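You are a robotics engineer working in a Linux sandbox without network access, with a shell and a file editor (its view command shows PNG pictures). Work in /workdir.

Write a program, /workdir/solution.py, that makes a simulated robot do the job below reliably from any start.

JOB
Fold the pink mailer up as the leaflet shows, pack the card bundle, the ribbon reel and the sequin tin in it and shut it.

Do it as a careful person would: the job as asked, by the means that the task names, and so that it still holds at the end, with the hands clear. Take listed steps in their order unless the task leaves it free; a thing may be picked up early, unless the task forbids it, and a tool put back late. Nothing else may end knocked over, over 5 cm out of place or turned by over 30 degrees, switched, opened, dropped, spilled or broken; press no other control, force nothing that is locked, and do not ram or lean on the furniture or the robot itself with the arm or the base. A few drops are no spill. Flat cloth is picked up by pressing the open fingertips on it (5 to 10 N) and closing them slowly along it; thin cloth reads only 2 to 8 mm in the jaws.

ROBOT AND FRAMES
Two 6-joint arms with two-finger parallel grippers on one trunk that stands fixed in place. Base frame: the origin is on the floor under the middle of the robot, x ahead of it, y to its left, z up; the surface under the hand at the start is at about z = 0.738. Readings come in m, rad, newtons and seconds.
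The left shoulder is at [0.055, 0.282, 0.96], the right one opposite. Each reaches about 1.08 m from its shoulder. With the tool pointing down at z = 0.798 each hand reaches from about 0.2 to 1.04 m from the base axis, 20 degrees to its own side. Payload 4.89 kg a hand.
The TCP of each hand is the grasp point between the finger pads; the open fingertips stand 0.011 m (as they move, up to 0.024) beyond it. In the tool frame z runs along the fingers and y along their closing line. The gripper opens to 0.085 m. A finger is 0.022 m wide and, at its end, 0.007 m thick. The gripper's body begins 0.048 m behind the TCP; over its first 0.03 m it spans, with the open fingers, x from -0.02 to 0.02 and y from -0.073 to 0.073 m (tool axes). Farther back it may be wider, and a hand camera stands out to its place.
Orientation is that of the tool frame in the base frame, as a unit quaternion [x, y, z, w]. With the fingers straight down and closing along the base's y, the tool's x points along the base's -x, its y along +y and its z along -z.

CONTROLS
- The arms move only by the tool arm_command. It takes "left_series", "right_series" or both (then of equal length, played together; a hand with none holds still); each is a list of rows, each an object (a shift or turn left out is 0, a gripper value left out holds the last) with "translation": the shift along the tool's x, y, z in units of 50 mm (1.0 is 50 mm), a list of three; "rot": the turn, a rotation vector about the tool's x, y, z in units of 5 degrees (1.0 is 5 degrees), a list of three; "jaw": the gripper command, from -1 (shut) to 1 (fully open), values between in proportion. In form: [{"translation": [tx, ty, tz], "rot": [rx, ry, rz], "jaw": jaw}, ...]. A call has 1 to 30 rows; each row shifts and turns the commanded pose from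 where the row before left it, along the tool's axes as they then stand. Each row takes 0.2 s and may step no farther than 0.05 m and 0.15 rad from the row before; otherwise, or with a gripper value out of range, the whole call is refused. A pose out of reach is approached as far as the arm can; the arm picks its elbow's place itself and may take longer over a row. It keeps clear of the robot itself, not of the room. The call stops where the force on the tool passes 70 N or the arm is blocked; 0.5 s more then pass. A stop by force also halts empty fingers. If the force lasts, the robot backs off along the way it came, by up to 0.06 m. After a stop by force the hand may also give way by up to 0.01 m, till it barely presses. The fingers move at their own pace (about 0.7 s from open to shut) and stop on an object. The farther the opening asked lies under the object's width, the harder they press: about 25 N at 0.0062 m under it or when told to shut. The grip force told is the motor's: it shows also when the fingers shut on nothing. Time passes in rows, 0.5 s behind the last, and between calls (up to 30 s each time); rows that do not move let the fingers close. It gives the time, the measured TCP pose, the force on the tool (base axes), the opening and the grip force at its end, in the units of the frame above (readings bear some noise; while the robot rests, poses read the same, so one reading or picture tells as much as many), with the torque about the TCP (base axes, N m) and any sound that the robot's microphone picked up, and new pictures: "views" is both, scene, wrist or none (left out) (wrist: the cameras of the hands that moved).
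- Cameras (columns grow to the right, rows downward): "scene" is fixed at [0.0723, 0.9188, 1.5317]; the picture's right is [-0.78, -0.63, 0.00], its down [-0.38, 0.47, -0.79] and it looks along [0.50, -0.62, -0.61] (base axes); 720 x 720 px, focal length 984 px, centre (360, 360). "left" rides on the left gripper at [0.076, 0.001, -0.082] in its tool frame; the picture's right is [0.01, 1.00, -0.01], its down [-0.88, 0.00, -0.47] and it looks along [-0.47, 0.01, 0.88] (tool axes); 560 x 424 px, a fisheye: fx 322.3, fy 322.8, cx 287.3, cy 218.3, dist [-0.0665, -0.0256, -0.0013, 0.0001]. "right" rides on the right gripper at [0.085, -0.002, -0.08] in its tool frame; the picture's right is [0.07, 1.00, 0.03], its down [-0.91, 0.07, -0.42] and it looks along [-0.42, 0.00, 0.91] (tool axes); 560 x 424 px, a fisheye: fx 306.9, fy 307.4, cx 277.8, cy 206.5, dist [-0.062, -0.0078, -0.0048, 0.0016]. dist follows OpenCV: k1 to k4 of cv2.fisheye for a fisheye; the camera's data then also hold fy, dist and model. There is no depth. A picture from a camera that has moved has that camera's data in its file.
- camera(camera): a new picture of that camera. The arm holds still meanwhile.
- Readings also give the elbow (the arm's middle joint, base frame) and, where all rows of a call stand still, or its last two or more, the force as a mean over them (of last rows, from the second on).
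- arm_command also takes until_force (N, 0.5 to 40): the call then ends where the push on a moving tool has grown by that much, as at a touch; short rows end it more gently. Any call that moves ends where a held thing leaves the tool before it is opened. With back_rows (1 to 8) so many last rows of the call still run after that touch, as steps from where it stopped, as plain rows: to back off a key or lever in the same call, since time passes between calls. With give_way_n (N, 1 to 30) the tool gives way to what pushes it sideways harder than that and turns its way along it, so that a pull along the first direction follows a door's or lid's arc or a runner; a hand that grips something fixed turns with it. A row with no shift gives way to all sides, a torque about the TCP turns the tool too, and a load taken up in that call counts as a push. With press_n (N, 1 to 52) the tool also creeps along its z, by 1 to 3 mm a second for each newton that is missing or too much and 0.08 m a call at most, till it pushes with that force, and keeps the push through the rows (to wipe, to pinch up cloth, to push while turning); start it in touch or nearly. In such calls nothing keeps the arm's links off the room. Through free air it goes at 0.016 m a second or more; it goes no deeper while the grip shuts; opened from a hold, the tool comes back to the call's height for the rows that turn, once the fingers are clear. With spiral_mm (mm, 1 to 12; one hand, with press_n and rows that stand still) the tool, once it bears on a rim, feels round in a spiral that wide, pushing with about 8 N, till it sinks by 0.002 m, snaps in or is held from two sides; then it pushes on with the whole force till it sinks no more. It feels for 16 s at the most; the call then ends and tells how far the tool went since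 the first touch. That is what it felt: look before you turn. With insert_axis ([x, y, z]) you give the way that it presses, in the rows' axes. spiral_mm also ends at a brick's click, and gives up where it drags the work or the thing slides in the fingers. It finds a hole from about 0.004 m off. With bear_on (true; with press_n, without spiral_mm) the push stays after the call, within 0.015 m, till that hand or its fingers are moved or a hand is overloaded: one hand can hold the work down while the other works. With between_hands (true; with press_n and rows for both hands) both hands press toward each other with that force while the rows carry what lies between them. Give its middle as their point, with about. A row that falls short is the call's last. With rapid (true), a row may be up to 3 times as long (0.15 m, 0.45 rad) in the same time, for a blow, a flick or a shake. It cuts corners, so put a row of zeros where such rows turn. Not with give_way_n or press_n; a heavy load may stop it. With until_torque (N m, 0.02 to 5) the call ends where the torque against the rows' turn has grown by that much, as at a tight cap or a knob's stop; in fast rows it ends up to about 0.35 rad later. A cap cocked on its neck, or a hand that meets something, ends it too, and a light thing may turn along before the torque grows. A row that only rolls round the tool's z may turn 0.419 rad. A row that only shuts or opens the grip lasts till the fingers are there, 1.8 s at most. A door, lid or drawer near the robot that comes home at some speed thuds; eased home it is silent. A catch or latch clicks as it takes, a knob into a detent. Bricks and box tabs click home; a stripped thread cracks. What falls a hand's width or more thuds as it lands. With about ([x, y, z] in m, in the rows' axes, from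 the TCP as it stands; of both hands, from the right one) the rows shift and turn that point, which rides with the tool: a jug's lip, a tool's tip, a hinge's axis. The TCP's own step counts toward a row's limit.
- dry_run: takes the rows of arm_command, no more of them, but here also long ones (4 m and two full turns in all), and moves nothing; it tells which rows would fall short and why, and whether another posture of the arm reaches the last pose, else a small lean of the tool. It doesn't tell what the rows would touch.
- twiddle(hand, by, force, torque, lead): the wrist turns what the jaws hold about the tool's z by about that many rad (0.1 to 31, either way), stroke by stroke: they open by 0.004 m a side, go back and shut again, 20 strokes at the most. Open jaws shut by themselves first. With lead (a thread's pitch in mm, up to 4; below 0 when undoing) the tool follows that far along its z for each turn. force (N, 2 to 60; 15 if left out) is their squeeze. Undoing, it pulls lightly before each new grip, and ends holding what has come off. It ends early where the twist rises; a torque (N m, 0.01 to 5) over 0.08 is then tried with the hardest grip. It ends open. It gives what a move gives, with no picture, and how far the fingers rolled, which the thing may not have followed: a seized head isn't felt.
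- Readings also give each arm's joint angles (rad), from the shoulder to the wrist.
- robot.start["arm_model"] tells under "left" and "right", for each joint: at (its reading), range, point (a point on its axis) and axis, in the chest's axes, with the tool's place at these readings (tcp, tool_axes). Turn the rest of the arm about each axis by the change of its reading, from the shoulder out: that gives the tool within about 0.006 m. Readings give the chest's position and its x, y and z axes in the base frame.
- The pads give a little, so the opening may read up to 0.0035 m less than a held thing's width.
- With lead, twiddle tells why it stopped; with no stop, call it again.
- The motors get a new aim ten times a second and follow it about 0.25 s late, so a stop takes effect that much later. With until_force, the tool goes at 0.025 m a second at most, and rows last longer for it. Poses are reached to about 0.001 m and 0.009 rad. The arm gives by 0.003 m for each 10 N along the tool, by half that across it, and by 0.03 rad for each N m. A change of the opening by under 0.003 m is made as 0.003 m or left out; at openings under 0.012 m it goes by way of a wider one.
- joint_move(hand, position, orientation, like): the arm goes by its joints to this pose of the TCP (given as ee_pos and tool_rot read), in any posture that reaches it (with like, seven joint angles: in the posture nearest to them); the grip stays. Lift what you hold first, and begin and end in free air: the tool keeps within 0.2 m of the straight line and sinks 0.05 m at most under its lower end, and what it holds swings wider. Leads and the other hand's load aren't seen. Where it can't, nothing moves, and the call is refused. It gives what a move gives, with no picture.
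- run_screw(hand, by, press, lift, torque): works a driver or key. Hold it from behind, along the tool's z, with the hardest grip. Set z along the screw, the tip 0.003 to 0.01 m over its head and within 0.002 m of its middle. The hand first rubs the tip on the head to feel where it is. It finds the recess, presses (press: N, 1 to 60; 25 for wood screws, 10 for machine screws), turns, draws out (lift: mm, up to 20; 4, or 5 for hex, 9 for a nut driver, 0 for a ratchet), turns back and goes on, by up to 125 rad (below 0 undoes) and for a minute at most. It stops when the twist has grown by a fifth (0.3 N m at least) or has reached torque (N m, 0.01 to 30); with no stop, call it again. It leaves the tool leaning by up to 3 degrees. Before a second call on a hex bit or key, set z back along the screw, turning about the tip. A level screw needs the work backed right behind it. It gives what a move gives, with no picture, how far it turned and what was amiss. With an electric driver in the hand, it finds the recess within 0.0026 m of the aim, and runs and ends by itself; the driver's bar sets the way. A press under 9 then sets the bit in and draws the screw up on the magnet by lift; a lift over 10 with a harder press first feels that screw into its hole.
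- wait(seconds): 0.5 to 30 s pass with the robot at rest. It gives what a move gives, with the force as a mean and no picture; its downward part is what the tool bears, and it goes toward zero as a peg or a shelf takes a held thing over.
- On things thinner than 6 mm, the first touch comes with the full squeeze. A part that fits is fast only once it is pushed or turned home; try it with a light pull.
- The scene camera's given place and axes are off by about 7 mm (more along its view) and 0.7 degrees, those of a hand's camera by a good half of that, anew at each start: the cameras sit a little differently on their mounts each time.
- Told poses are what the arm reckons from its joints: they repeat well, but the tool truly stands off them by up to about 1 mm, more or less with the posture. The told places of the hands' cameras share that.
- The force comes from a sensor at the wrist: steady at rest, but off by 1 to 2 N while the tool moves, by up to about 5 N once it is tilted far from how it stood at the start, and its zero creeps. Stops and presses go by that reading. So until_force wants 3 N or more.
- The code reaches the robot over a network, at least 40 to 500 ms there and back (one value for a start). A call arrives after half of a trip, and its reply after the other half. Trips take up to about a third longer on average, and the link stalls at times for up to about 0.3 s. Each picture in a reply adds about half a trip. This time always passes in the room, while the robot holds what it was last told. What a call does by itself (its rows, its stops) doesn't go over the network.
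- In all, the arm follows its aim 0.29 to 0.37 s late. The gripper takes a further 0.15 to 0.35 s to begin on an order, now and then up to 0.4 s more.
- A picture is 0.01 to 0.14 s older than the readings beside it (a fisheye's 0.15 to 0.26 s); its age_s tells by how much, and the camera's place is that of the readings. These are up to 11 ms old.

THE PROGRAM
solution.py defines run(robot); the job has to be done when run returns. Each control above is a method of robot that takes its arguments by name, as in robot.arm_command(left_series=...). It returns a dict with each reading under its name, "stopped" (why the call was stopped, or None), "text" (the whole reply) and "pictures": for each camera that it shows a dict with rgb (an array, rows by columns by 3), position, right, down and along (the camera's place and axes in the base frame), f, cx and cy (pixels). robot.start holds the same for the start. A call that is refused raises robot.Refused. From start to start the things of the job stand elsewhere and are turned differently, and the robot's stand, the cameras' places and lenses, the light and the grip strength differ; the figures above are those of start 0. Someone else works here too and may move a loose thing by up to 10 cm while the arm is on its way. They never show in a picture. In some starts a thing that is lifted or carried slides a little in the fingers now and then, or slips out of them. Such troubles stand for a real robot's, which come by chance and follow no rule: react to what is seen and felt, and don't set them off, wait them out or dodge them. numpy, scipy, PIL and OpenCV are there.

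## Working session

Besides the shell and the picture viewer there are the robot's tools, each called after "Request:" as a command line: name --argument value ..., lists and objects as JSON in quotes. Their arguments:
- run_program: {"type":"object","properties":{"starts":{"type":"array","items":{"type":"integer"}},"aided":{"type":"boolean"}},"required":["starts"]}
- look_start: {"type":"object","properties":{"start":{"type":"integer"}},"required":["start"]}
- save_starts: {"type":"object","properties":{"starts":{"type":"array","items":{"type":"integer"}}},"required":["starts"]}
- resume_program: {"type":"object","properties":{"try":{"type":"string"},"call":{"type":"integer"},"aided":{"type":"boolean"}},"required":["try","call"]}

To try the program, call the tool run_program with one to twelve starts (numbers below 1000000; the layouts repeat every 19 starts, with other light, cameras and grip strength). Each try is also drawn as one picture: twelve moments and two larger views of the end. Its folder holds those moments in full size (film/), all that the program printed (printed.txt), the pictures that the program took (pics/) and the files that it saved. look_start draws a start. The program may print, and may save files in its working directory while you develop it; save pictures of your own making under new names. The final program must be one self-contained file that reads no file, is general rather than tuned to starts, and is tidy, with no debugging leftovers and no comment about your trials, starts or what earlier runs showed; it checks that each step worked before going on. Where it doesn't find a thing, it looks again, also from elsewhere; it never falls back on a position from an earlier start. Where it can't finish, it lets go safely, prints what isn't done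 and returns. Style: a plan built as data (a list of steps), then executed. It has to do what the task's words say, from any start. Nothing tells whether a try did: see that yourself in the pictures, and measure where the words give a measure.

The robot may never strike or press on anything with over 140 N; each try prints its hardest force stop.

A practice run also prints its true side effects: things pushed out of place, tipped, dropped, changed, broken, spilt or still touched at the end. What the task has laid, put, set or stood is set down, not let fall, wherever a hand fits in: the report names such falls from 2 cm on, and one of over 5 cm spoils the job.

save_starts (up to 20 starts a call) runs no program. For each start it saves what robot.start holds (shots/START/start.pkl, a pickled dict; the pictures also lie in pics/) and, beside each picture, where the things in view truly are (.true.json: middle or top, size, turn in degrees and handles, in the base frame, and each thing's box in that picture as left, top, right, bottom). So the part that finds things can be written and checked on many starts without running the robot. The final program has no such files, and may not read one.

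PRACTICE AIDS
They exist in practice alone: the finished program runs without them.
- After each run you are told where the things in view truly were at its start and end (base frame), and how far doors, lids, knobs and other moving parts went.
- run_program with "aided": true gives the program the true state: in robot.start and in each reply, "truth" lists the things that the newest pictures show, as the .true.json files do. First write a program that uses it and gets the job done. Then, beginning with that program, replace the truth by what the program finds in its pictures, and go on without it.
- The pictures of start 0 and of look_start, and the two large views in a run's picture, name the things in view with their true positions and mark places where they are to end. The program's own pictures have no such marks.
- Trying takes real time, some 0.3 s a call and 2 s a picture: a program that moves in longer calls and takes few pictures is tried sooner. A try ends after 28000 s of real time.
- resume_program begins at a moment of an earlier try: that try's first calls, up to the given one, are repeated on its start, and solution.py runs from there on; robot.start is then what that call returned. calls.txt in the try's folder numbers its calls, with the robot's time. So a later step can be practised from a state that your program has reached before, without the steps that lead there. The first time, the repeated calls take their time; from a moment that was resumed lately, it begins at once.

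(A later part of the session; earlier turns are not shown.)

```bash
cd /workdir && cat src/a_core.py src/b_mailer.py
```

```text
"""Folds a roll-end mailer from its flat blank, packs three gifts in it and shuts it."""
import re
from dataclasses import dataclass, field, replace
from typing import NamedTuple, Optional

import cv2
import numpy as np
from scipy import ndimage
from scipy.optimize import least_squares
from scipy.spatial.transform import Rotation

# Lengths are in metres, forces in newtons and angles in degrees.
# The mailer's frame lies on the table under the middle of its floor: U points
# from the front wall to the back wall and V to the left. A side is +1 (left) or -1.
U, V, UP = np.eye(3)
LEFT, RIGHT = 1, -1
HAND = {LEFT: "left", RIGHT: "right"}

OPEN = 0.085            # widest opening of the jaws
PAD_HALF = 0.011        # half the width of a finger
PAD_THICK = 0.007       # thickness of a fingertip
HEEL = 0.032            # how far a finger's linkage stands out behind its pad
CAMERA = (0.08, 0, -0.08)    # about where a hand's camera sits in its tool frame
BOARD = 0.0025          # thickness of the card
RIM = 0.0066            # width of the strip on top of a double side wall


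class Failed(Exception):
    """A step did not come out as it should."""


# ---------------------------------------------------------------- geometry

def unit(vector):
    vector = np.asarray(vector, float)
    return vector / np.linalg.norm(vector)


def turn(axis, degrees):
    return Rotation.from_rotvec(unit(axis) * np.radians(degrees)).as_matrix()


def heading(vector):
    return float(np.degrees(np.arctan2(vector[1], vector[0])))


def toward(degrees):
    return turn(UP, degrees) @ U


def wrapped(degrees, period=360.0):
    return (degrees + period / 2) % period - period / 2


def tool_axes(camera_side, lean_to=U, lean=0.0):
    """Fingers down, the camera on the given side, and the wrist leant over toward lean_to."""
    x = unit(camera_side)
    upright = np.column_stack([x, np.cross(-UP, x), -UP])
    return turn(np.cross(UP, lean_to), lean) @ upright


def tilt_and_heading(axes):
    """The rotation vector that leans upright fingers to these axes, and the heading of the camera before that."""
    tilt = Rotation.align_vectors([axes[:, 2]], [-UP])[0]
    return tilt.as_rotvec(), heading(tilt.inv().apply(axes[:, 0]))


def tip_length(opening):
    """How far the fingertips stand beyond the TCP at this opening."""
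    return np.sqrt(0.0575 ** 2 - (opening / 2 - 0.0056) ** 2) - 0.0331


class Pose(NamedTuple):
    """A place and axes of the TCP in the base frame, and the opening asked (None keeps it)."""
    at: np.ndarray
    axes: np.ndarray
    opening: Optional[float] = None

    def shifted(self, by):
        return self._replace(at=self.at + by)

    def backed(self, distance):
        return self.shifted(-distance * self.axes[:, 2])

    def opened(self, opening):
        return self._replace(opening=opening)


def tip_pose(point, axes, opening=0.0):
    """The pose that has the middle between the fingertips at this point."""
    return Pose(np.asarray(point, float) - axes[:, 2] * tip_length(opening), axes, opening)


# -------------------------------------------------------------------- arms

class Arms:
    """Plays paths of poses as rows of arm_command, and keeps track of the commanded poses."""

    WRIST, LINK, OFFSET = 0.242, 0.100, 0.133    # TCP to wrist, wrist link, sideways offset
    BONE = 0.41                                  # length of the upper arm and of the forearm
    FOLDED, STRETCHED = 0.20, 0.805              # usable distances from shoulder to forearm's end
    GIVE = 0.0004                                # how far the fingertips give sideways for each newton

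    def __init__(self, robot):
        self.robot = robot
        self.reply = robot.start
        self.clicks = 0
        self.aim = {side: self.pose(side) for side in HAND}
        self.home = dict(self.aim)
        chest = np.array(robot.start["chest position"])
        self.base = {side: chest + robot.start["arm_model"][name]["point"][0] for side, name in HAND.items()}

    def pose(self, side):
        name = HAND[side]
        return Pose(np.array(self.reply[name + "_ee_pos"]),
                    Rotation.from_quat(self.reply[name + "_tool_rot"]).as_matrix())

    def force(self, side):
        return np.array(self.reply[HAND[side] + "_ft_force"])

    def opening(self, side):
        return self.reply[HAND[side] + "_opening"]

    def tip(self, side):
        pose = self.pose(side)
        return pose.at + pose.axes[:, 2] * tip_length(self.opening(side))

    def homeward(self, side, point):
        """The level direction from a point to this arm's base."""
        return unit((self.base[side] - point) * [1, 1, 0])

    def posture(self, side, pose):
        """Where the wrist's middle and the forearm's end are with the hand at this pose, and how far it is rolled."""
        wrist = pose.at - self.WRIST * pose.axes[:, 2]
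        out = wrist - self.base[side]
        swing = np.degrees(np.arcsin(min(1.0, self.OFFSET / np.hypot(*out[:2]))))
        across = toward(heading(out) + side * swing + 90)
        link = -unit(np.cross(pose.axes[:, 2], across))
        return wrist, wrist + side * self.OFFSET * across + self.LINK * link, heading(link @ pose.axes)

    def slack(self, side, poses):
        """How much reach is to spare at the worst of these poses; below 0 it is out of reach."""
        spare = []
        for pose in poses:
            wrist, forearm, roll = self.posture(side, pose)
            span = np.linalg.norm(forearm - self.base[side])
            spare += [self.STRETCHED - span, span - self.FOLDED, (170 - abs(roll)) * 0.003,
                      np.hypot(*(wrist - self.base[side])[:2]) - self.FOLDED]
        return min(spare)

    def easiest(self, side, choices):
        """The first of these lists of poses that is well within reach, or else the one that comes nearest."""
        return max(choices, key=lambda poses: min(self.slack(side, poses), 0.02))

    def bulk(self, side, pose):
        """The middles and radii of balls that cover the hand and the forearm."""
        wrist, forearm, _ = self.posture(side, pose)
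        half = (forearm - self.base[side]) / 2
        rise = unit(np.cross(np.cross(half, UP), half)) * np.sqrt(max(0.0, self.BONE ** 2 - half @ half))
        finger = (pose.opening or 0.0) / 2
        hand = np.array([(0, 0, -0.1, 0.043), (0, 0, -0.16, 0.043), (*CAMERA, 0.03), (-0.045, 0, -0.12, 0.02)] + [
            (0, way * y, z, radius) for way in (-1, 1)
            for y, z, radius in ((finger + 0.003, 0.008, 0.012), (finger + 0.016, -0.035, 0.02), (0.047, -0.07, 0.02))])
        arm = np.vstack([np.linspace(wrist, forearm, 4), np.linspace(forearm, forearm - half + rise, 7)])
        return np.vstack([pose.at + hand[:, :3] @ pose.axes.T, arm]), np.append(hand[:, 3], np.full(len(arm), 0.055))

    def gap(self, poses):
        """How far apart the two arms are at {side: pose}."""
        (left, left_radii), (right, right_radii) = (self.bulk(side, poses[side]) for side in HAND)
        return (np.linalg.norm(left[:, None] - right, axis=2) - left_radii[:, None] - right_radii).min()

    def resync(self, *sides):
        for side in sides:
            self.aim[side] = self.pose(side)

    def _leg(self, side, start, goal):
        """The place, tilt and heading at the start, and their change, with the wrist rolling the way that it can."""
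        first, last = (np.hstack([pose.at, *tilt_and_heading(pose.axes)]) for pose in (start, goal))
        change, roll = last - first, self.posture(side, goal)[2] - self.posture(side, start)[2]
        change[6] = roll + wrapped(change[6] - roll)
        return first, change

    def steps(self, paths, step):
        """Cuts paths into one pose a row. The hands reach the poses of the same number together."""
        steps = {side: [self.aim[side]] for side in paths}
        for index in range(max(map(len, paths.values()))):
            goals = {side: path[min(index, len(path) - 1)] for side, path in paths.items()}
            legs = {side: self._leg(side, steps[side][-1], goal) for side, goal in goals.items()}
            count = 1 + int(max(max(np.linalg.norm(change[:3]) / step,
                                    (np.linalg.norm(change[3:6]) + np.radians(abs(change[6]))) / 0.148)
                                for _, change in legs.values()))
            for side, (first, change) in legs.items():
                for state in np.linspace(first, first + change, count + 1)[1:]:
                    axes = Rotation.from_rotvec(state[3:6]).as_matrix() @ tool_axes(toward(state[6]))
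                    steps[side].append(Pose(state[:3], axes, goals[side].opening))
        return {side: poses[1:] for side, poses in steps.items()}

    def _row(self, side, goal):
        at, axes, _ = self.aim[side]
        row = {"translation": (axes.T @ (goal.at - at) / 0.05).tolist(),
               "rot": (Rotation.from_matrix(axes.T @ goal.axes).as_rotvec(degrees=True) / 5).tolist()}
        if goal.opening is not None:
            row["jaw"] = float(np.clip(2 * goal.opening / OPEN - 1, -1, 1))
        self.aim[side] = goal.opened(None)
        return row

    def _take(self, reply):
        self.reply = reply
        self.clicks += reply["text"].count("click")

    def move(self, paths, step=0.045, rest=0, views=None, carrying=False, **options):
        """Moves the hands along {side: poses}, by at most step a row, and then rests for some rows.

        Gives True if until_force ended the move.
        """
        steps = {side: poses + (poses or [self.aim[side]])[-1:] * rest
                 for side, poses in self.steps(paths, step).items()}
        total = max(map(len, steps.values()))
        for first in range(0, total, 30):
            series = {HAND[side] + "_series": [self._row(side, pose) for pose in poses[first:first + 30]]
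                      for side, poses in steps.items()}
            if views and first + 30 >= total:
                series["views"] = views
            self._take(self.robot.arm_command(**series, **options))
            stopped = self.reply["stopped"] or ("out of reach" in self.reply["text"] and "a pose was out of reach")
            if not stopped:
                continue
            self.resync(*HAND)
            if "until_force" in options and "as much as was asked" in stopped:
                return True
            if carrying or "left the tool" not in stopped:
                raise Failed(stopped)
            # Card that only lay against both fingers has come off them: go on.
            done = first + int(re.search(r"row (\d+)", stopped + " row 1").group(1)) - 1
            remaining = {side: poses[min(done, total - 1):] for side, poses in steps.items()}
            return self.move(remaining, step * 1.01, 0, views, **options)
        return False

    def travel(self, paths, **options):
        """A move that ends in free air, where the readings tell the commanded poses anew."""
        self.move(paths, **options)
        self.resync(*paths)

    def feel(self, side, shift, force, step=0.002):
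        """Moves a hand straight until it touches; gives whether it did."""
        return self.move({side: [self.aim[side].shifted(shift)]}, step=step, until_force=force)

    def press(self, side, way, force, path, step, **options):
        """Plays a path while the hand keeps up a push in the given direction."""
        self.move({side: path}, step=step, press_n=force, insert_axis=(self.aim[side].axes.T @ way).tolist(), **options)

    def bear_down(self, side, force):
        """Presses a hand straight down from just over the work, and leaves it pressing."""
        idle, path = self.force(side), []
        for _ in range(4):
            self.press(side, -UP, force, path, 0.002, rest=4, bear_on=True)
            self.resync(side)
            felt = self.force(side) - idle
            if felt[2] > 0.7 * force and np.hypot(*felt[:2]) < 0.1 * force:
                return
            path = [self.aim[side].shifted(felt * [1, 1, 0] * self.GIVE)]
        if felt[2] < 0.7 * force:
            raise Failed("the holding hand found nothing to press on")

    def set_jaws(self, side, opening):
        self.move({side: [self.aim[side].opened(opening)]})

    def wait(self, seconds):
        self._take(self.robot.wait(seconds=seconds))


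# ------------------------------------------------------------------ mailer

@dataclass
class Mailer:
    """The mailer as rigid panels on hinges. A point is named by where it lies in the flat blank."""
    origin: np.ndarray      # on the table, under the middle of the floor
    yaw: float
    length: float           # of the floor, along V
    width: float            # of the floor, along U
    height: float
    folds: dict = field(default_factory=dict)    # {panel: angle of its crease}

    @property
    def axes(self):
        return turn(UP, self.yaw)

    @property
    def ear_line(self):
        return self.length / 2 - 0.0032

    @property
    def ear_length(self):
        return 0.45 * self.width

    @property
    def roll_line(self):
        return self.length / 2 + self.height - 0.0005

    @property
    def side_end(self):
        return self.roll_line + RIM + self.height - 0.0015

    @property
    def lid_line(self):
        return self.width / 2 + self.height - 0.0005

    @property
    def tuck_line(self):
        return self.lid_line + self.width - 0.003

    @property
    def tuck_length(self):
        return self.height - 0.006

    @property
    def wing_line(self):
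        return self.length / 2 - 0.0108

    @property
    def wing_depth(self):
        return self.height - 0.009

    @property
    def top(self):
        """The height of the highest corner."""
        return max(self.folded(panel, self.outline(panel))[:, 2].max() for panel in PANELS)

    def hinge(self, panel):
        """A panel's parent, a point of its crease and the way it runs from there. A panel is (kind, side)."""
        kind, side = panel
        return {
            "front": (None, -self.width / 2 * U, -U),
            "back": (None, self.width / 2 * U, U),
            "lid": (BACK, self.lid_line * U, U),
            "tuck": (LID, self.tuck_line * U, U),
            "wing": (LID, side * self.wing_line * V, side * V),
            "front ear": (FRONT, side * self.ear_line * V, side * V),
            "back ear": (BACK, side * self.ear_line * V, side * V),
            "outer": (None, side * self.length / 2 * V, side * V),
            "rim": (("outer", side), side * self.roll_line * V, side * V),
            "inner": (("rim", side), side * (self.roll_line + RIM) * V, side * V),
        }[kind]

    def outline(self, panel):
        """The corners of a panel, or for None of the floor, in the flat blank."""
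        kind, side = panel or ("floor", 0)
        wall, height, width, ear, wing = self.width / 2, self.height, self.width, self.ear_length, self.wing_depth
        quarter = np.radians([0, 22, 45, 68, 90])
        ear_shape = [(wall + 0.002, 0), (wall + 0.003, ear), (wall + height - 0.017, ear),
                     (wall + height - 0.004, 0.6 * ear), (wall + height - 0.002, 0)]
        wing_shape = [(0.003, 0), (0.1 * width, 0.4 * wing), (0.24 * width, 0.73 * wing), (0.43 * width, wing),
                      (0.76 * width, wing), (width - 0.009, 0)]
        tuck_shape = [(0, 0), *zip(self.tuck_length - 0.014 * (1 - np.sin(quarter)), 0.014 * (np.cos(quarter) - 1))]
        half = np.array({
            "floor": [(-wall, self.length / 2), (wall, self.length / 2)],
            "front": [(-wall, self.ear_line), (-wall - height, self.ear_line)],
            "back": [(wall, self.ear_line), (self.lid_line, self.ear_line)],
            "lid": [(self.lid_line, self.wing_line), (self.tuck_line, self.wing_line)],
            "tuck": np.add(tuck_shape, (self.tuck_line, self.wing_line - 0.006)),
            "wing": np.add(wing_shape, (self.lid_line, self.wing_line)),
            "front ear": np.add(ear_shape, (0, self.ear_line)) * (-1, 1),
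            "back ear": np.add(ear_shape, (0, self.ear_line)),
            "outer": [(wall, self.length / 2), (wall, self.roll_line)],
            "rim": [(wall - 0.002, self.roll_line), (wall - 0.002, self.roll_line + RIM)],
            "inner": [(wall - 0.004, self.roll_line + RIM), (wall - 0.0065, self.side_end)],
        }[kind])
        if not side:
            half = np.vstack([half, half[::-1] * (1, -1)])
        elif kind in ("outer", "rim", "inner"):
            half = np.vstack([half, half[::-1] * (-1, 1)])
        return np.column_stack([half * (1, side or 1), np.full(len(half), BOARD / 2)])

    def placing(self, panel, folds=None):
        """The turn and shift that take a panel from the flat blank to where these folds put it."""
        folds = {**self.folds, **(folds or {})}
        axes, shift = np.eye(3), np.zeros(3)
        while panel is not None:
            parent, point, outward = self.hinge(panel)
            if folds.get(panel):
                pivot = point + UP * BOARD / 2
                fold = turn(np.cross(outward, UP), folds[panel])
                axes, shift = fold @ axes, fold @ (shift - pivot) + pivot
            panel = parent
        return axes, shift

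    def folded(self, panel, points, folds=None):
        """Where points of a panel lie in the mailer's frame."""
        axes, shift = self.placing(panel, folds)
        return np.asarray(points, float) @ axes.T + shift

    def world(self, points):
        return self.origin + np.asarray(points, float) @ self.axes.T

    def local(self, points):
        return (np.asarray(points, float) - self.origin) @ self.axes

    def distances(self, points):
        """About how far these points of the base frame are from the card."""
        each = []
        for panel in PANELS:
            (axes, shift), corners = self.placing(panel), self.outline(panel)
            flat = (self.local(points) - shift) @ axes
            each.append(np.linalg.norm(flat - np.clip(flat, corners.min(axis=0), corners.max(axis=0)), axis=-1))
        return np.min(each, axis=0)

    def pose(self, point, axes, opening=0.0):
        """As tip_pose, for a point and axes in the mailer's frame."""
        return tip_pose(self.world(point), self.axes @ axes, opening)


FRONT, BACK, LID, TUCK = ("front", 0), ("back", 0), ("lid", 0), ("tuck", 0)
PANELS = [None, FRONT, BACK, LID, TUCK] + [
    (kind, side) for kind in ("wing", "front ear", "back ear", "outer", "rim", "inner") for side in HAND]


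@dataclass
class Gift:
    """A thing to pack: a flat block or a flat disc."""
    name: str
    top: np.ndarray         # the middle of its upper face
    length: float
    width: float
    yaw: Optional[float]    # of its length; None for a disc


BUNDLE, REEL, TIN = "card bundle", "ribbon reel", "sequin tin"
GIFT_HEIGHT = 0.017
```

```bash
cd /workdir && cat src/c_vision.py src/d_moves.py
```

```text
# ------------------------------------------------------------------ vision

class View:
    """A picture. Its camera truly sits off the told place by mount: a shift and a turn in the camera's axes."""

    def __init__(self, picture, mount):
        self.picture, self.mount = picture, mount
        rgb = cv2.GaussianBlur(np.asarray(picture["rgb"], np.float32), (0, 0), 0.7)
        self.light = rgb.max(axis=2) / np.percentile(rgb.max(axis=2), 85)
        self.log = np.log(rgb + 8)
        self.pink = self.log @ np.float32([1, -2, 1])

    @property
    def placing(self):
        told = np.column_stack([self.picture[name] for name in ("right", "down", "along")])
        return self.picture["position"] + told @ self.mount[:3], told @ Rotation.from_rotvec(self.mount[3:]).as_matrix()

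    def pixels(self, points):
        lens, (eye, axes) = self.picture, self.placing
        rays = (points - eye) @ axes
        across = np.hypot(rays[..., 0], rays[..., 1]) + 1e-9
        angle = np.minimum(np.arctan2(across, rays[..., 2]), 1.3)
        if lens.get("model") == "fisheye":
            radius = angle * np.polyval([*lens["dist"][::-1], 1], angle ** 2)
        else:
            radius = np.tan(angle)
        focal = lens["f"], lens.get("fy", lens["f"])
        return (radius / across)[..., None] * rays[..., :2] * focal + (lens["cx"], lens["cy"])

    @staticmethod
    def sample(image, pixels):
        return ndimage.map_coordinates(image, [pixels[..., 1], pixels[..., 0]], order=1)

    def shows(self, pixels):
        """Whether these pixels lie in the picture and off the black fingers."""
        return self.sample(self.light, pixels) > 0.3


def first_panels(mailer, eye, points):
    """For each ray from the eye through a point, the number in PANELS of the panel that it meets first, or -1."""
    eye, rays = mailer.local(eye), mailer.local(points) - mailer.local(eye)
    nearest, found = np.full(len(rays), np.inf), np.full(len(rays), -1)
    for number, panel in enumerate(PANELS):
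        axes, shift = mailer.placing(panel)
        start, ways, corners = (eye - shift) @ axes, rays @ axes, mailer.outline(panel)
        depth = (BOARD / 2 - start[2]) / (ways[:, 2] + 1e-12)
        hits = start + depth[:, None] * ways
        sides = np.cross(np.roll(corners, -1, axis=0) - corners, hits[:, None] - corners)[..., 2]
        met = ((sides > 0).all(axis=1) | (sides < 0).all(axis=1)) & (depth > 0) & (depth < nearest)
        nearest[met], found[met] = depth[met], number
    return found


def edge_points(mailer, marks):
    """Places marks, each (panel's number, edge's number, share of that edge, face), in the base frame.

    Gives the points and the directions of their edges.
    """
    points, ways = np.zeros((2, len(marks), 3))
    for number in np.unique(marks[:, 0]).astype(int):
        rows = marks[:, 0] == number
        corners, edges = mailer.outline(PANELS[number]), marks[rows, 1].astype(int)
        axes, shift = mailer.placing(PANELS[number])
        along = corners[edges] - corners[edges - 1]
        flat = corners[edges - 1] + marks[rows, 2:3] * along + marks[rows, 3:] * UP * BOARD / 2
        points[rows], ways[rows] = flat @ axes.T + shift, along @ axes.T
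    return mailer.world(points), ways @ mailer.axes.T


def silhouette(mailer, eye):
    """Marks on those edges that the eye sees against the room, and for each the way off the card."""
    marks = []
    for number, panel in enumerate(PANELS):
        (axes, shift), corners = mailer.placing(panel), mailer.outline(panel)
        face = np.sign((mailer.local(eye) - shift) @ axes[:, 2])
        for edge, span in enumerate(np.linalg.norm(corners - np.roll(corners, 1, axis=0), axis=1)):
            count = int(span / 0.007)
            marks += [(number, edge, (index + 0.5) / count, face) for index in range(count)]
    marks = np.array(marks)
    points, ways = edge_points(mailer, marks)
    off = np.cross(ways, points - eye)
    off /= np.linalg.norm(off, axis=1, keepdims=True)
    card = np.array([first_panels(mailer, eye, points + by * off) >= 0 for by in (-0.009, -0.003, 0.003, 0.009)])
    sense = (card[0] & card[1] & ~card[2] & ~card[3]).astype(int) - (~card[0] & ~card[1] & card[2] & card[3])
    return marks[sense != 0], (off * sense[:, None])[sense != 0]


def match_edges(mailer, view, reach):
    """Looks, so far to both sides of the mailer's silhouette, for where the pink ends.

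    Gives the marks that found an edge, its pixels, and the directions of the search.
    """
    marks, off = silhouette(mailer, view.placing[0])
    points = edge_points(mailer, marks)[0]
    pixels = view.pixels(points)
    normals = view.pixels(points + 0.001 * off) - pixels
    scale = np.linalg.norm(normals, axis=1, keepdims=True)
    normals, limits = normals / scale, np.clip(scale * reach * 1000, 3, 60)
    steps = np.arange(-limits.max() - 4, limits.max() + 4, 0.5)
    lines = pixels[:, None] + steps[:, None] * normals[:, None]
    drop = -8 * ndimage.gaussian_filter1d(view.sample(view.pink, lines), 2.5, axis=1, order=1)
    drop *= ndimage.minimum_filter1d(view.shows(lines), 15, axis=1) * (abs(steps) <= limits)
    best = np.argmax(drop * (1 - 0.3 * abs(steps) / limits), axis=1)
    peak = np.maximum(drop, 0) ** 4 * (abs(steps - steps[best, None]) < 2.2)
    found = drop[np.arange(len(best)), best] > 0.1
    shifts = peak[found] @ steps / peak[found].sum(axis=1)
    return marks[found], pixels[found] + shifts[:, None] * normals[found], normals[found]


def fit_mailer(mailer, views, reaches, loose=(), survey=False):
    """Moves the mailer, and turns its loose panels, until its silhouette matches the views.

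    A survey also finds its sizes, the table's height and the cameras' mounts.
    Gives the mailer and the number of marks that agree.
    """
    mounts = list({id(view.mount): view.mount for view in views}.values()) if survey else []
    guess = np.concatenate([mailer.origin[:2], [mailer.yaw], [mailer.folds.get(panel, 0) for panel in loose]])
    spread = np.array([0.03, 0.03, 10] + [8] * len(loose))
    if survey:
        guess = np.concatenate([guess, [mailer.origin[2], mailer.length, mailer.width, mailer.height], *mounts])
        spread = np.concatenate([spread, [0.01] * 4, ([0.003] * 3 + [0.007] * 3) * len(mounts)])

    def built(changes):
        (x, y, yaw), angles, rest = np.split(guess + changes * spread, [3, 3 + len(loose)])
        moved = replace(mailer, origin=np.array([x, y, mailer.origin[2]]), yaw=yaw,
                        folds={**mailer.folds, **dict(zip(loose, angles))})
        if survey:
            moved.origin[2], moved.length, moved.width, moved.height = rest[:4]
            for mount, values in zip(mounts, rest[4:].reshape(-1, 6)):
                mount[:] = values
        return moved

    def misses(changes, matches):
        marks, pixels, normals = map(np.concatenate, zip(*matches))
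        points = np.split(edge_points(built(changes), marks)[0], np.cumsum([len(match[0]) for match in matches]))
        seen = np.concatenate([view.pixels(its_points) for view, its_points in zip(views, points)])
        return ((seen - pixels) * normals).sum(axis=1)

    def costs(changes, matches, blur):
        miss = misses(changes, matches) / blur
        return np.concatenate([np.sign(miss) * np.sqrt(np.log1p(miss ** 2)), changes])

    changes = np.zeros(len(guess))
    for reach in reaches:
        matches = [match_edges(built(changes), view, reach) for view in views]
        changes = least_squares(costs, changes, args=(matches, 200 * reach), max_nfev=12).x
    agreeing = int((abs(misses(changes, matches)) < 1.5).sum())
    return built(changes), agreeing


# ------------------------------------------------------ looking and holding

@dataclass
class Job:
    """What the steps share."""
    arms: Arms
    mailer: Optional[Mailer] = None
    gifts: dict = field(default_factory=dict)     # {name: Gift}
    mounts: dict = field(default_factory=dict)    # {camera: how it sits off its told place}

    @property
    def near(self):
        """The side whose arm stands nearer to the mailer."""
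        return min(HAND, key=lambda side: np.linalg.norm(self.arms.base[side] - self.mailer.origin))

    def views(self):
        """The pictures that came with the last reply."""
        return [View(picture, self.mounts.setdefault(camera, np.zeros(6)))
                for camera, picture in self.arms.reply["pictures"].items()]


def view_pose(job, side, target, offset, camera_side):
    """A pose within reach that has the hand's camera at about this offset from a target, looking at it."""
    upright, home = tool_axes(camera_side), job.arms.homeward(side, target + offset)

    def looking(nearer):
        eye = target + offset + nearer * home
        axes = Rotation.align_vectors([target - eye], [upright @ (-0.36, 0, 1)])[0].as_matrix() @ upright
        return [Pose(eye - axes @ CAMERA, axes, OPEN)]

    return job.arms.easiest(side, map(looking, sorted(np.arange(-0.2, 0.41, 0.04), key=abs)))[0]


def standby(job, side):
    """Where a hand waits: to its own side of the mailer, with its camera on it."""
    out = toward(heading(job.mailer.origin) + side * 90)
    return view_pose(job, side, job.mailer.origin + UP * 0.05, 0.29 * (out + UP), out)


def approach(job, goals, stretch=0.1, **options):
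    """Brings hands to {side: pose}, the last stretch along their fingers."""
    job.arms.travel({side: [pose.backed(stretch), pose] for side, pose in goals.items()}, **options)


def withdraw(job, stretch=0.1):
    """Draws both hands back along their fingers and on to standby, where they take pictures."""
    arms, level = job.arms, job.mailer.origin[2] + job.mailer.top + 0.01
    arms.travel({side: [aim.backed(stretch if aim.at[2] < level else 0), standby(job, side)]
                 for side, aim in arms.aim.items()}, rest=2, views="both")


def pinch(job, side, pose, what):
    """Shuts a hand at this pose on one layer of card."""
    job.arms.move({side: [pose.opened(0)]}, rest=5)
    if not 0.0005 < job.arms.opening(side) < 0.006:
        raise Failed(f"{what} is not in the jaws")


def locate(job):
    pass


def confirm(job, folds):
    """Looks whether these panels have stayed at about these angles."""
    job.mailer.folds.update(folds)
    withdraw(job)
    locate(job)
```

```bash
cd /workdir && cat src/e_fold.py
```

```text
# ------------------------------------------------------- placing the blank

def slide(job, goal):
    """Presses a hand on each flat side panel and slides the mailer to where goal lies."""
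    arms, mailer = job.arms, job.mailer

    def on_panel(side, share):
        lying = replace(mailer, origin=mailer.origin + share * (goal.origin - mailer.origin),
                        yaw=mailer.yaw + share * wrapped(goal.yaw - mailer.yaw))
        return lying.world([-0.01, side * (mailer.length / 2 + 0.045), BOARD + 0.012])

    def hovering(side):
        home = arms.homeward(side, on_panel(side, 0.5))
        return arms.easiest(side, ([tip_pose(on_panel(side, share), tool_axes(home, home, lean)) for share in (0, 1)]
                                   for lean in (0, 15, -15)))[0]

    approach(job, {side: hovering(side) for side in HAND})
    for side in HAND:
        if not arms.feel(side, -UP * 0.02, 4):
            raise Failed("a hand found nothing to press on")
    arms.move({side: [arms.aim[side].shifted(on_panel(side, share) - on_panel(side, 0) - UP * 0.003)
                      for share in np.linspace(0, 1, 9)] for side in HAND}, step=0.008)
    mailer.origin, mailer.yaw = goal.origin, goal.yaw
    confirm(job, {})


def face_the_robot(job):
    """Turns the blank, if it lies far askew, so that its lid points away from the robot."""
    skew = wrapped(job.mailer.yaw - heading(job.mailer.origin))
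    if abs(skew) > 40:
        slide(job, replace(job.mailer, yaw=job.mailer.yaw - skew + np.sign(skew) * 15))


def make_room(job):
    mailer = job.mailer
    origin = mailer.origin + U * max(0, 0.54 - mailer.origin[0])
    slide(job, replace(mailer, origin=origin, yaw=heading(origin)))


# --------------------------------------------------------- the tray's folds

OVERFOLD = 133      # a crease keeps only some of its fold, so walls are folded this far
SETTING_TIME = 6    # and held there for this many seconds


def prise_pose(mailer, edge, normal, camera_side):
    """Shut fingers upright, just over the table beside a cut edge."""
    return mailer.pose(edge + normal * (PAD_HALF + 0.006) + UP * 0.006, tool_axes(camera_side))


def prise_up(job, side, normal, squeeze, arc):
    """Lifts a flat wall by friction on a cut edge, so far that it stays off the table.

    The hand starts from prise_pose, pushes on the edge with the force squeeze and follows the arc of that edge.
    """
    arms, mailer = job.arms, job.mailer
    start, outward = arms.aim[side], mailer.axes @ normal
    height = mailer.local(arms.tip(side))[2]
    on_table = arms.feel(side, -UP * (height + 0.004), 3)
    foot = (arms.aim[side] if on_table else start.shifted(-UP * height)).shifted(UP * 0.0003)
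    for attempt in range(4):
        arms.press(side, -outward, squeeze + attempt, [foot], 0.003, rest=9)
        arms.move({side: [foot.shifted(mailer.axes @ (point - arc[0])) for point in arc[1:]]})
        loaded = arms.force(side)
        arms.travel({side: [arms.aim[side].shifted(UP * 0.015 + outward * 0.012)]})
        if (loaded - arms.force(side)) @ outward > 1.8:
            return
        arms.travel({side: [start.shifted(UP * (arms.aim[side].at[2] - start.at[2])), start]})
        arms.move({side: [foot]}, step=0.003)
    raise Failed("the card kept slipping off the fingertips")


def pushing(mailer, panel, point, angle, axes):
    """The pose in which shut fingertips, behind a point of a panel, hold it at this angle."""
    inward = mailer.placing(panel, {panel: angle})[0] @ UP
    corner = axes @ (np.tanh(4 * inward @ axes) * [PAD_HALF, PAD_THICK, 0])
    return mailer.pose(mailer.folded(panel, point, {panel: angle}) - corner, axes)


def wing_edge(mailer, side):
    """A point on the far edge of a flat wing, and that edge's normal."""
    tip, root = mailer.outline(("wing", side))[-2:] * (1, 1, 0)
    return root + 0.45 * (tip - root), unit(np.cross(tip - root, side * UP))


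def wing_scoop(mailer, side):
    """The poses in which one of two open fingers gets under a lifted wing and raises the back wall by it."""
    def under(angle, depth):
        point = [mailer.lid_line + 0.6 * mailer.width, side * (mailer.wing_line + mailer.wing_depth - depth), 0]
        return mailer.pose(mailer.folded(BACK, point, {BACK: angle}) - U * OPEN / 2,
                           tool_axes(-side * V, side * V, 50), OPEN)

    lowest = mailer.folds.get(BACK, 0) - 14
    return [under(max(angle, lowest), depth)
            for angle, depth in ((6, -0.015), (6, 0.022), (20, 0.024), (35, 0.026), (50, 0.029), (70, 0.033))]


def wing_grip(mailer, side, angle):
    """The pose of a hand that has a flat wing in its jaws, with the back wall at this angle."""
    point = [mailer.lid_line + 0.53 * mailer.width, side * (mailer.wing_line + mailer.wing_depth - 0.041), BOARD / 2]
    axes = turn(-V, angle - 90) @ tool_axes(-side * V, side * V, 50)
    return mailer.pose(mailer.folded(BACK, point, {BACK: angle}), axes)


def share_back_wall(job):
    """The hand that raises the back wall, and the pose in which the other one holds the floor down."""
    arms, mailer = job.arms, job.mailer

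    def holds(side):
        spot = np.array([-0.02, -side * 0.03, BOARD + 0.006])
        home = mailer.axes.T @ arms.homeward(-side, mailer.world(spot))
        return [mailer.pose(spot, tool_axes(way, way, lean))
                for way in (home, unit(home - side * V)) for lean in (20, 10, 0)]

    def room(choice):
        side, hold = choice
        edge, normal = wing_edge(mailer, side)
        poses = [prise_pose(mailer, edge, normal, -normal), *wing_scoop(mailer, side), wing_grip(mailer, side, 90)]
        return min(arms.slack(side, poses + [wing_grip(mailer, side, OVERFOLD)]), arms.slack(-side, [hold]),
                   *(arms.gap({side: pose, -side: hold}) for pose in poses))

    return max(((side, hold) for side in HAND for hold in holds(side)), key=room)


def raise_back_wall(job):
    arms, mailer = job.arms, job.mailer
    side, hold = share_back_wall(job)
    (edge, normal), scoop = wing_edge(mailer, side), wing_scoop(mailer, side)
    approach(job, {-side: hold})
    arms.bear_down(-side, 32)
    if mailer.folds.get(BACK, 0) < 12:
        approach(job, {side: prise_pose(mailer, edge, normal, -normal)}, 0.04)
        arc = [mailer.folded(LID, edge, {BACK: angle, LID: min(angle, 16)}) for angle in np.linspace(0, 6.6, 14) ** 2]
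        prise_up(job, side, normal, 11, arc)
    arms.travel({side: [scoop[0].shifted(UP * 0.11), scoop[0]]})
    arms.move({side: scoop[1:]}, step=0.02)
    pinch(job, side, wing_grip(mailer, side, 90), "the lid's wing")
    mailer.folds[BACK] = 90
    arms.travel({-side: [arms.aim[-side].backed(0.05), standby(job, -side)]})
    arms.move({side: [wing_grip(mailer, side, angle) for angle in np.linspace(90, OVERFOLD + 4, 7)[1:]]})
    arms.wait(SETTING_TIME)
    arms.move({side: [wing_grip(mailer, side, angle) for angle in np.linspace(OVERFOLD, 78, 8)]})
    arms.set_jaws(side, 0.06)
    confirm(job, {BACK: 75})


def raise_front_wall(job):
    arms, mailer, side = job.arms, job.mailer, -job.near
    edge = np.array([-mailer.width / 2 - mailer.height, side * 0.023, 0])

    def under(angle, share):
        axes = tool_axes(-U, -U, 20)
        point = mailer.folded(FRONT, edge + U * (1 - share) * mailer.height, {FRONT: angle})
        return mailer.pose(point + axes[:, 0] * PAD_HALF, axes)

    spot = [mailer.width / 2 - 0.04, side * 0.012, BOARD + 0.012]
    approach(job, {-side: mailer.pose(spot, tool_axes(-side * V, -side * V, 35))})
    arms.bear_down(-side, 46)
    if mailer.folds.get(FRONT, 0) < 18:
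        approach(job, {side: prise_pose(mailer, edge, -U, -U)}, 0.04)
        prise_up(job, side, -U, 14, [mailer.folded(FRONT, edge, {FRONT: angle}) for angle in np.linspace(0, 50, 16)])
    arms.travel({side: [under(35, 1.3), under(9, 1.12)]})
    fold = ((10, 0.9), (25, 0.85), (45, 0.78), (65, 0.75), (85, 0.75), (105, 0.78), (120, 0.8), (OVERFOLD, 0.8))
    arms.move({side: [under(*way) for way in fold]}, step=0.012)
    arms.wait(SETTING_TIME)
    arms.travel({side: [under(105, 0.8), under(75, 0.85), under(65, 1.4)]}, step=0.03)
    confirm(job, {FRONT: 75})


def ear_sweep(mailer, ear):
    """The poses in which a fingertip swings an ear in, well past square, keeping clear of the lid's wing."""
    kind, side = ear
    end, dodges = (1, (20, 20, 28)) if kind == "back ear" else (-1, (15, 5, -5))
    point = [end * (mailer.width / 2 + mailer.height - 0.033), side * (mailer.ear_line + mailer.ear_length - 0.014), 0]
    poses = []
    for angle in (-35, 0, 25, 50, 75, 100, 120, 140, 160):
        dodge, lean = (np.interp(angle, (0, 100, 150), values) for values in (dodges, (47, 47, 30)))
        axes = turn(-end * V, dodge) @ tool_axes(toward(side * 120), side * V, lean)
        poses.append(pushing(mailer, ear, point, angle, axes))
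    return poses


def fold_ears(job, side):
    """The other hand stands on the floor, with its linkage spread to keep the long walls from passing upright."""
    arms, mailer = job.arms, job.mailer
    ears = [("back ear", side), ("front ear", side)]
    beside = mailer.pose([0, side * (mailer.length / 2 + 0.1), mailer.height], tool_axes(toward(side * 120), side * V, 40))
    brace = mailer.pose([0, -side * 0.03, BOARD + 0.009], tool_axes(-side * V, -side * V, 15),
                        mailer.width + 0.008 - 2 * HEEL)
    approach(job, {-side: brace, side: beside})
    arms.bear_down(-side, 30)
    for ear in ears:
        if mailer.folds.get(ear, 0) < 80:
            sweep = ear_sweep(mailer, ear)
            arms.travel({side: [beside, sweep[0].shifted(mailer.axes @ V * side * 0.06), sweep[0]]})
            arms.move({side: sweep[1:]}, step=0.015)
            arms.wait(SETTING_TIME / 2)
            arms.move({side: sweep[-2:-6:-1]}, step=0.03)
            mailer.folds[ear] = 88
            arms.travel({side: [sweep[-5].backed(0.06)]})
    confirm(job, {ear: 88 for ear in ears})


def raise_side_wall(job, side):
    """The other hand tips the mailer by its front wall, so that a fingertip gets under the side panel."""
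    arms, mailer = job.arms, job.mailer
    wall, out = ("outer", side), side * V
    axes = tool_axes(out, out, 35)

    def under(angle, inset):
        point = mailer.folded(wall, out * (mailer.side_end - inset), {wall: angle})
        return mailer.pose(point + axes[:, 0] * PAD_HALF, axes)

    spot = mailer.folded(FRONT, [-mailer.width / 2 - mailer.height + 0.032, -side * 0.04, BOARD / 2])
    grip = mailer.pose(spot, turn(V, mailer.folds[FRONT] - 90) @ tool_axes(-out, -out, 10))
    approach(job, {-side: grip.opened(0.04), side: under(6.5, -0.02)})
    pinch(job, -side, grip, "the front wall")
    pivot, tilt = mailer.world(-out * mailer.roll_line), turn(mailer.axes @ U, side * 5.5)
    arms.move({-side: [Pose(pivot + tilt @ (grip.at - pivot), tilt @ grip.axes)]}, step=0.006)
    arms.move({side: [under(9, 0.012)]}, step=0.015)
    arms.move({side: [under(angle, 0.018) for angle in (20, 35, 50, 65, 80, 92, 102)],
               -side: [arms.aim[-side], grip]}, step=0.015)
    arms.wait(SETTING_TIME / 2)
    arms.move({side: [under(75, 0.018), under(48, 0.015), under(40, -0.03)]}, step=0.03)
    arms.set_jaws(-side, 0.03)
    confirm(job, {wall: 52})


def square_walls(job, side):
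    """Fingertips on the two ears of this side draw the long walls upright and keep them so."""
    arms, mailer = job.arms, job.mailer
    approach(job, {side: mailer.pose([0, side * mailer.ear_line, mailer.height + 0.016], tool_axes(side * V), OPEN)}, 0.07)
    arms.press(side, -UP, 10, [], 0.002, rest=6)
    for opening in (0.07, 0.055, 0.04, 0.028):
        arms.press(side, -UP, 10, [arms.aim[side].opened(opening)], 0.002, rest=4)
    arms.press(side, -UP, 18, [], 0.002, rest=6)
    if mailer.local(arms.tip(side))[2] < mailer.height - 0.03:
        raise Failed("the fingertips missed the ears")
    # The ears now stand on the floor, and the walls lean in too far for a rim to fit between them.
    arms.resync(side)
    level = arms.aim[side].at[2] + 0.005
    for _ in range(3):
        arms.move({side: [arms.aim[side].shifted(UP * (level - arms.pose(side).at[2]))]}, step=0.002)


def rolling(mailer, side, angle):
    """The pose in which the inner one of two open fingers has a side wall rolled in by this angle in all."""
    folds = {("outer", side): min(angle, 90), ("rim", side): np.clip(angle - 90, 0, 90),
             ("inner", side): max(angle - 180, 0)}
    reach = np.interp(angle, (190, 235), (0.04, min(mailer.height - 0.011, 0.058)))
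    back_of_finger = PAD_THICK * (angle <= 180)
    touch = mailer.folded(("inner", side), side * (mailer.roll_line + RIM + reach + back_of_finger) * V, folds)
    opening = 0.058 if angle <= 180 else mailer.length / 2 + 0.008 - side * touch[1]
    axes = turn(-V, 8) @ tool_axes(-U, side * V, max(0, 90 - angle) / 2)
    return mailer.pose(touch + side * axes[:, 1] * (back_of_finger + opening / 2) + UP * 0.0025, axes, opening)


def side_grip(mailer, side, depth):
    """The pose of a hand that has a double side wall this deep in its jaws."""
    return mailer.pose([0, side * mailer.ear_line, mailer.height - depth], tool_axes(-U, -U, 8))


def roll_side_wall(job, side):
    arms, mailer = job.arms, job.mailer
    other_done = ("inner", -side) in mailer.folds
    if other_done:
        approach(job, {-side: side_grip(mailer, -side, 0.03).opened(0.03)})
        arms.set_jaws(-side, 0)
    else:
        square_walls(job, -side)
    mailer.folds.update({FRONT: 88, BACK: 88})
    clicks, first = arms.clicks, rolling(mailer, side, 30)
    arms.travel({side: [first.backed(0.1).shifted(UP * 0.1), first.backed(0.1), first]})
    arms.move({side: [rolling(mailer, side, angle) for angle in range(50, 171, 20)]}, step=0.01)
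    arms.move({side: [rolling(mailer, side, angle) for angle in range(185, 246, 15)]}, step=0.005)
    rolled = {(kind, side): 90 for kind in ("front ear", "back ear", "outer", "rim", "inner")}
    mailer.folds.update(rolled)
    deep = side_grip(mailer, side, min(mailer.height - 0.012, 0.057))
    for _ in range(3):
        arms.move({side: [deep]}, step=0.002, rest=4)
        arms.feel(side, -UP * 0.016, 26)
        if arms.clicks - clicks >= 2:
            break
        arms.move({side: [deep.opened(0.025)]}, step=0.004)
    over = side_grip(mailer, side, -0.012)
    arms.set_jaws(side, 0.03)
    arms.travel({side: [over.opened(0.03), over.shifted(mailer.axes @ V * -side * 0.002)]}, rest=3)
    arms.feel(side, -UP * 0.02, 8)
    arms.press(side, -UP, 42, [], 0.002, rest=8)
    arms.travel({side: [over.backed(0.02)]})
    if other_done:
        arms.set_jaws(-side, 0.03)
    if arms.clicks == clicks:
        raise Failed("the side wall's tabs did not click home")
    confirm(job, rolled)
```

```bash
cd /workdir && cat src/f_pack.py src/g_lid.py src/h_plan.py
```

```text
# ----------------------------------------------------------------- packing

GRIP_HEIGHT = 0.004     # of the fingertips over the underside of a gift
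TILT = 16               # a gift is tilted so far as it goes in, to keep the hand off the side wall


def berth(job, name):
    """Where a gift goes in the mailer's frame, and how far the hand leans to the front there.

    The bundle takes one half of the floor, and the reel and the tin share the other one.
    All keep clear of where the lid's wings and its tuck flap come down.
    """
    mailer, side = job.mailer, job.near
    bundle, reel, tin = (job.gifts[each].width / 2 for each in (BUNDLE, REEL, TIN))
    if name == BUNDLE:
        return np.array([0.002, side * (bundle + 0.007), BOARD]), 18
    stagger = min(0.018, mailer.length / 2 - 0.032 - reel - tin)
    spare = mailer.width - 0.007 - reel - tin - np.sqrt((reel + tin) ** 2 - stagger ** 2)
    if name == REEL:
        return np.array([mailer.width / 2 - 0.002 - spare / 5 - reel, -side * (tin + 0.007 + stagger), BOARD]), 26
    return np.array([0.005 + spare / 2.5 + tin - mailer.width / 2, -side * (tin + 0.007), BOARD]), 3


def grip_pose(gift, camera_heading, lean):
    """The pose of a hand that has a lying gift in its jaws."""
    way = toward(camera_heading)
    height = GRIP_HEIGHT + PAD_HALF * np.sin(np.radians(lean)) / 2
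    return tip_pose(gift.top + UP * (height - GIFT_HEIGHT), tool_axes(way, way, lean), gift.width)


def setting_pose(job, name):
    """The pose in which a hand has just set a gift down in its berth."""
    (spot, lean), gift = berth(job, name), job.gifts[name]
    level = grip_pose(replace(gift, top=spot + UP * GIFT_HEIGHT), 180, lean)
    side = np.sign(spot[1])
    edge, tilt = spot - side * V * gift.width / 2, turn(U, side * TILT)
    return Pose(job.mailer.world(edge + tilt @ (level.at - edge)), job.mailer.axes @ tilt @ level.axes)


def choose_grip(job, name):
    """The hand and the camera's heading that take a gift with the most room to spare."""
    arms, gift, lean = job.arms, job.gifts[name], berth(job, name)[1]
    setting = setting_pose(job, name)

    def room(choice):
        side, camera_heading = choice
        pose = grip_pose(gift, camera_heading, lean).opened(gift.width + 0.02)
        balls, radii = arms.bulk(side, pose)
        gaps = [np.linalg.norm(balls - other.top, axis=1) - other.length / 2
                for other in job.gifts.values() if other is not gift] + [job.mailer.distances(balls)]
        spare = min(arms.slack(side, [pose, pose.backed(0.1), setting, setting.backed(0.1)]), np.min(gaps - radii))
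        return min(spare, 0.015) + 0.002 * (side == job.near) - 1e-5 * abs(wrapped(camera_heading - job.mailer.yaw - 180))

    headings = range(0, 360, 15) if gift.yaw is None else (gift.yaw, gift.yaw + 180)
    return max(((side, each) for side in HAND for each in headings), key=room)


def aloft(job, side):
    """A pose high over the hand's first place, with its camera on the mailer."""
    arms, target = job.arms, job.mailer.origin + UP * 0.05
    out = unit((arms.home[side].at - target) * (1, 1, 0))
    return view_pose(job, side, target, out * 0.3 + arms.homeward(side, target) * 0.1 + UP * 0.56, out)


def way_round(job, start, goal):
    """A path between a pose over a gift and one over the open mailer that passes wide of the lid's wings."""
    mailer = job.mailer
    u, v, _ = mailer.local(start.at)
    wide = np.sign(v) * max(abs(v), mailer.length / 2 + 0.16)
    height = mailer.local(goal.at)[2]
    corners = [(u, wide, height), (-0.02, wide, height)] if u > -0.02 else [(u, v, height)] * 2
    return [start, start._replace(at=mailer.world(corners[0])), goal._replace(at=mailer.world(corners[1])), goal]


def pack(job, name):
    arms, mailer = job.arms, job.mailer
    gift, lean = job.gifts[name], berth(job, name)[1]
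    side, camera_heading = choose_grip(job, name)
    if side * mailer.local(gift.top)[1] < 0:
        arms.travel({-side: [aloft(job, -side)]})
    grip = grip_pose(gift, camera_heading, lean).opened(gift.width + 0.02)
    high = mailer.origin[2] + mailer.top + 0.04
    hover = grip.backed(0.1)
    setting = setting_pose(job, name)
    over = setting.backed(mailer.height + 0.035)
    arms.travel({side: way_round(job, hover, over.shifted(UP * 0.03).opened(hover.opening))[::-1]}, rest=2, views="wrist")
    arms.travel({side: [grip.backed(0.02)]})
    arms.move({side: [grip]})
    arms.move({side: [grip.opened(gift.width - 0.01)]})
    arms.move({side: way_round(job, grip.shifted(UP * 0.03).opened(None), over)}, step=0.03)
    arms.move({side: [setting]})
    arms.set_jaws(side, gift.width + 0.008)
    arms.travel({side: [over, standby(job, side)]})
    gift.top = mailer.world(berth(job, name)[0] + UP * GIFT_HEIGHT)
    confirm(job, {})


# ----------------------------------------------------------------- the lid

def tuck_grips(job, side, angles):
    """The poses of a hand that has the upright lid's tuck flap in its jaws at these angles."""
    mailer = job.mailer
    point = [mailer.tuck_line + mailer.tuck_length - 0.032, side * (mailer.wing_line - 0.037), BOARD / 2]
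    slant = mailer.folds[BACK] + mailer.folds.get(LID, 0) - 90
    return job.arms.easiest(side, ([mailer.pose(mailer.folded(TUCK, point, {TUCK: angle}),
                                                turn(-V, slant + angle) @ tool_axes(side * V, side * V, lean))
                                    for angle in angles] for lean in (20, 35, 50)))


def wing_sweep(mailer, side, last):
    """The poses in which a fingertip swings a wing of the upright lid in to this angle."""
    point = [mailer.lid_line + 0.62 * mailer.width, side * (mailer.wing_line + mailer.wing_depth - 0.016), 0]
    poses = []
    for angle in (-30, *np.linspace(0, last, 9)):
        forward, outward = np.interp(angle, (0, 150), (8, 30)), np.interp(angle, (60, 160), (35, 10))
        poses.append(pushing(mailer, ("wing", side), point, angle, turn(-V, forward) @ tool_axes(-U, side * V, outward)))
    return poses


def fold_wing(job, side):
    """The other hand steadies the lid by its tuck flap."""
    arms, mailer = job.arms, job.mailer
    sweep, (grip,) = wing_sweep(mailer, side, 165), tuck_grips(job, -side, [0])
    approach(job, {-side: grip.opened(0.05), side: sweep[0]}, 0.07)
    pinch(job, -side, grip, "the tuck flap")
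    arms.move({side: sweep[1:]}, step=0.015)
    arms.wait(SETTING_TIME)
    arms.move({side: sweep[-2:3:-1]}, step=0.03)
    arms.set_jaws(-side, 0.04)
    confirm(job, {("wing", side): 95})


def hold_rim(job, side):
    """Sets two fingertips on a side wall, clear of the lid, and leaves them pressing."""
    mailer = job.mailer
    spot = [-0.01, side * (mailer.length / 2 + 0.005), mailer.height + 0.009]
    approach(job, {side: mailer.pose(spot, tool_axes(side * V, side * V, 22), 0.05)})
    job.arms.bear_down(side, 30)


def fold_tuck(job):
    arms, side = job.arms, -job.near
    grips = tuck_grips(job, side, np.linspace(0, 88, 12))
    hold_rim(job, -side)
    approach(job, {side: grips[0].opened(0.05)}, 0.07)
    pinch(job, side, grips[0], "the tuck flap")
    arms.move({side: grips[1:]})
    arms.wait(SETTING_TIME)
    arms.move({side: grips[:5:-1]})
    arms.set_jaws(side, 0.045)
    confirm(job, {TUCK: 50})


def shut_lid(job):
    """One open finger bends the tuck flap in behind the front wall, and the other one presses the lid down."""
    arms, mailer, side = job.arms, job.mailer, job.near
    radius, flap, inside = mailer.tuck_line - mailer.lid_line, mailer.tuck_length, mailer.width - 0.014
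    tuck = np.degrees(np.arccos((inside ** 2 - radius ** 2 - flap ** 2) / (2 * radius * flap)))
    entry = 90 - heading(radius * U + flap * toward(tuck))
    on_flap, on_lid = U * (mailer.tuck_line + 0.62 * flap), U * (mailer.tuck_line - 0.8 * flap)
    across = mailer.folded(LID, on_lid, {LID: entry}) - mailer.folded(TUCK, on_flap, {LID: entry, TUCK: tuck})
    opening, lean = np.linalg.norm(across), heading(across[::2])

    def guiding(lid, angle):
        slant = lean + max(0, lid - entry)
        back_of_finger = PAD_THICK * np.interp(lid + angle - slant, (75, 105), (1, 0))
        point = mailer.folded(TUCK, on_flap, {LID: lid, TUCK: angle})
        return mailer.pose(point + turn(-V, slant) @ U * (back_of_finger + opening / 2),
                           tool_axes(side * V, -U, slant), opening)

    def pressing(lid, slant, width):
        point = mailer.folded(LID, on_lid, {LID: lid})
        return mailer.pose(point - turn(-V, slant) @ U * width / 2, tool_axes(side * V, -U, slant), width)

    hold_rim(job, -side)
    approach(job, {side: guiding(0, 25)}, 0.04)
    arms.move({side: [guiding(*way) for way in ((0, 45), (4, 60), (8, 80), (12, 100))]}, step=0.006)
    arms.move({side: [guiding(lid, 100) for lid in np.linspace(20, entry - 10, 5)]}, step=0.01)
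    arms.move({side: [guiding(entry + past, tuck) for past in (-6, 0, 7)]}, step=0.004)
    arms.move({side: [pressing(entry + 9, 12, opening)]}, step=0.004)
    arms.move({side: [pressing(lid, 5, opening + 0.015) for lid in np.linspace(entry + 10, 86, 5)]}, step=0.004)
    arms.feel(side, -UP * 0.02, 10)
    arms.wait(SETTING_TIME)
    arms.move({side: [arms.aim[side].shifted(UP * 0.02)]}, step=0.005)
    confirm(job, {LID: 90, TUCK: 90})


# ---------------------------------------------------------------- the plan

PLAN = [
    ("turn the blank toward the robot", face_the_robot),
    ("raise the back wall", raise_back_wall),
    ("slide the mailer to where both hands have room", make_room),
    ("raise the front wall", raise_front_wall),
    ("fold the left ears in", fold_ears, LEFT),
    ("fold the right ears in", fold_ears, RIGHT),
    ("raise the left side wall", raise_side_wall, LEFT),
    ("raise the right side wall", raise_side_wall, RIGHT),
    ("roll the right side wall over", roll_side_wall, RIGHT),
    ("roll the left side wall over", roll_side_wall, LEFT),
    ("pack the card bundle", pack, BUNDLE),
    ("pack the ribbon reel", pack, REEL),
    ("pack the sequin tin", pack, TIN),
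    ("fold the lid's left wing", fold_wing, LEFT),
    ("fold the lid's right wing", fold_wing, RIGHT),
    ("fold the tuck flap", fold_tuck),
    ("shut the lid", shut_lid),
]
```

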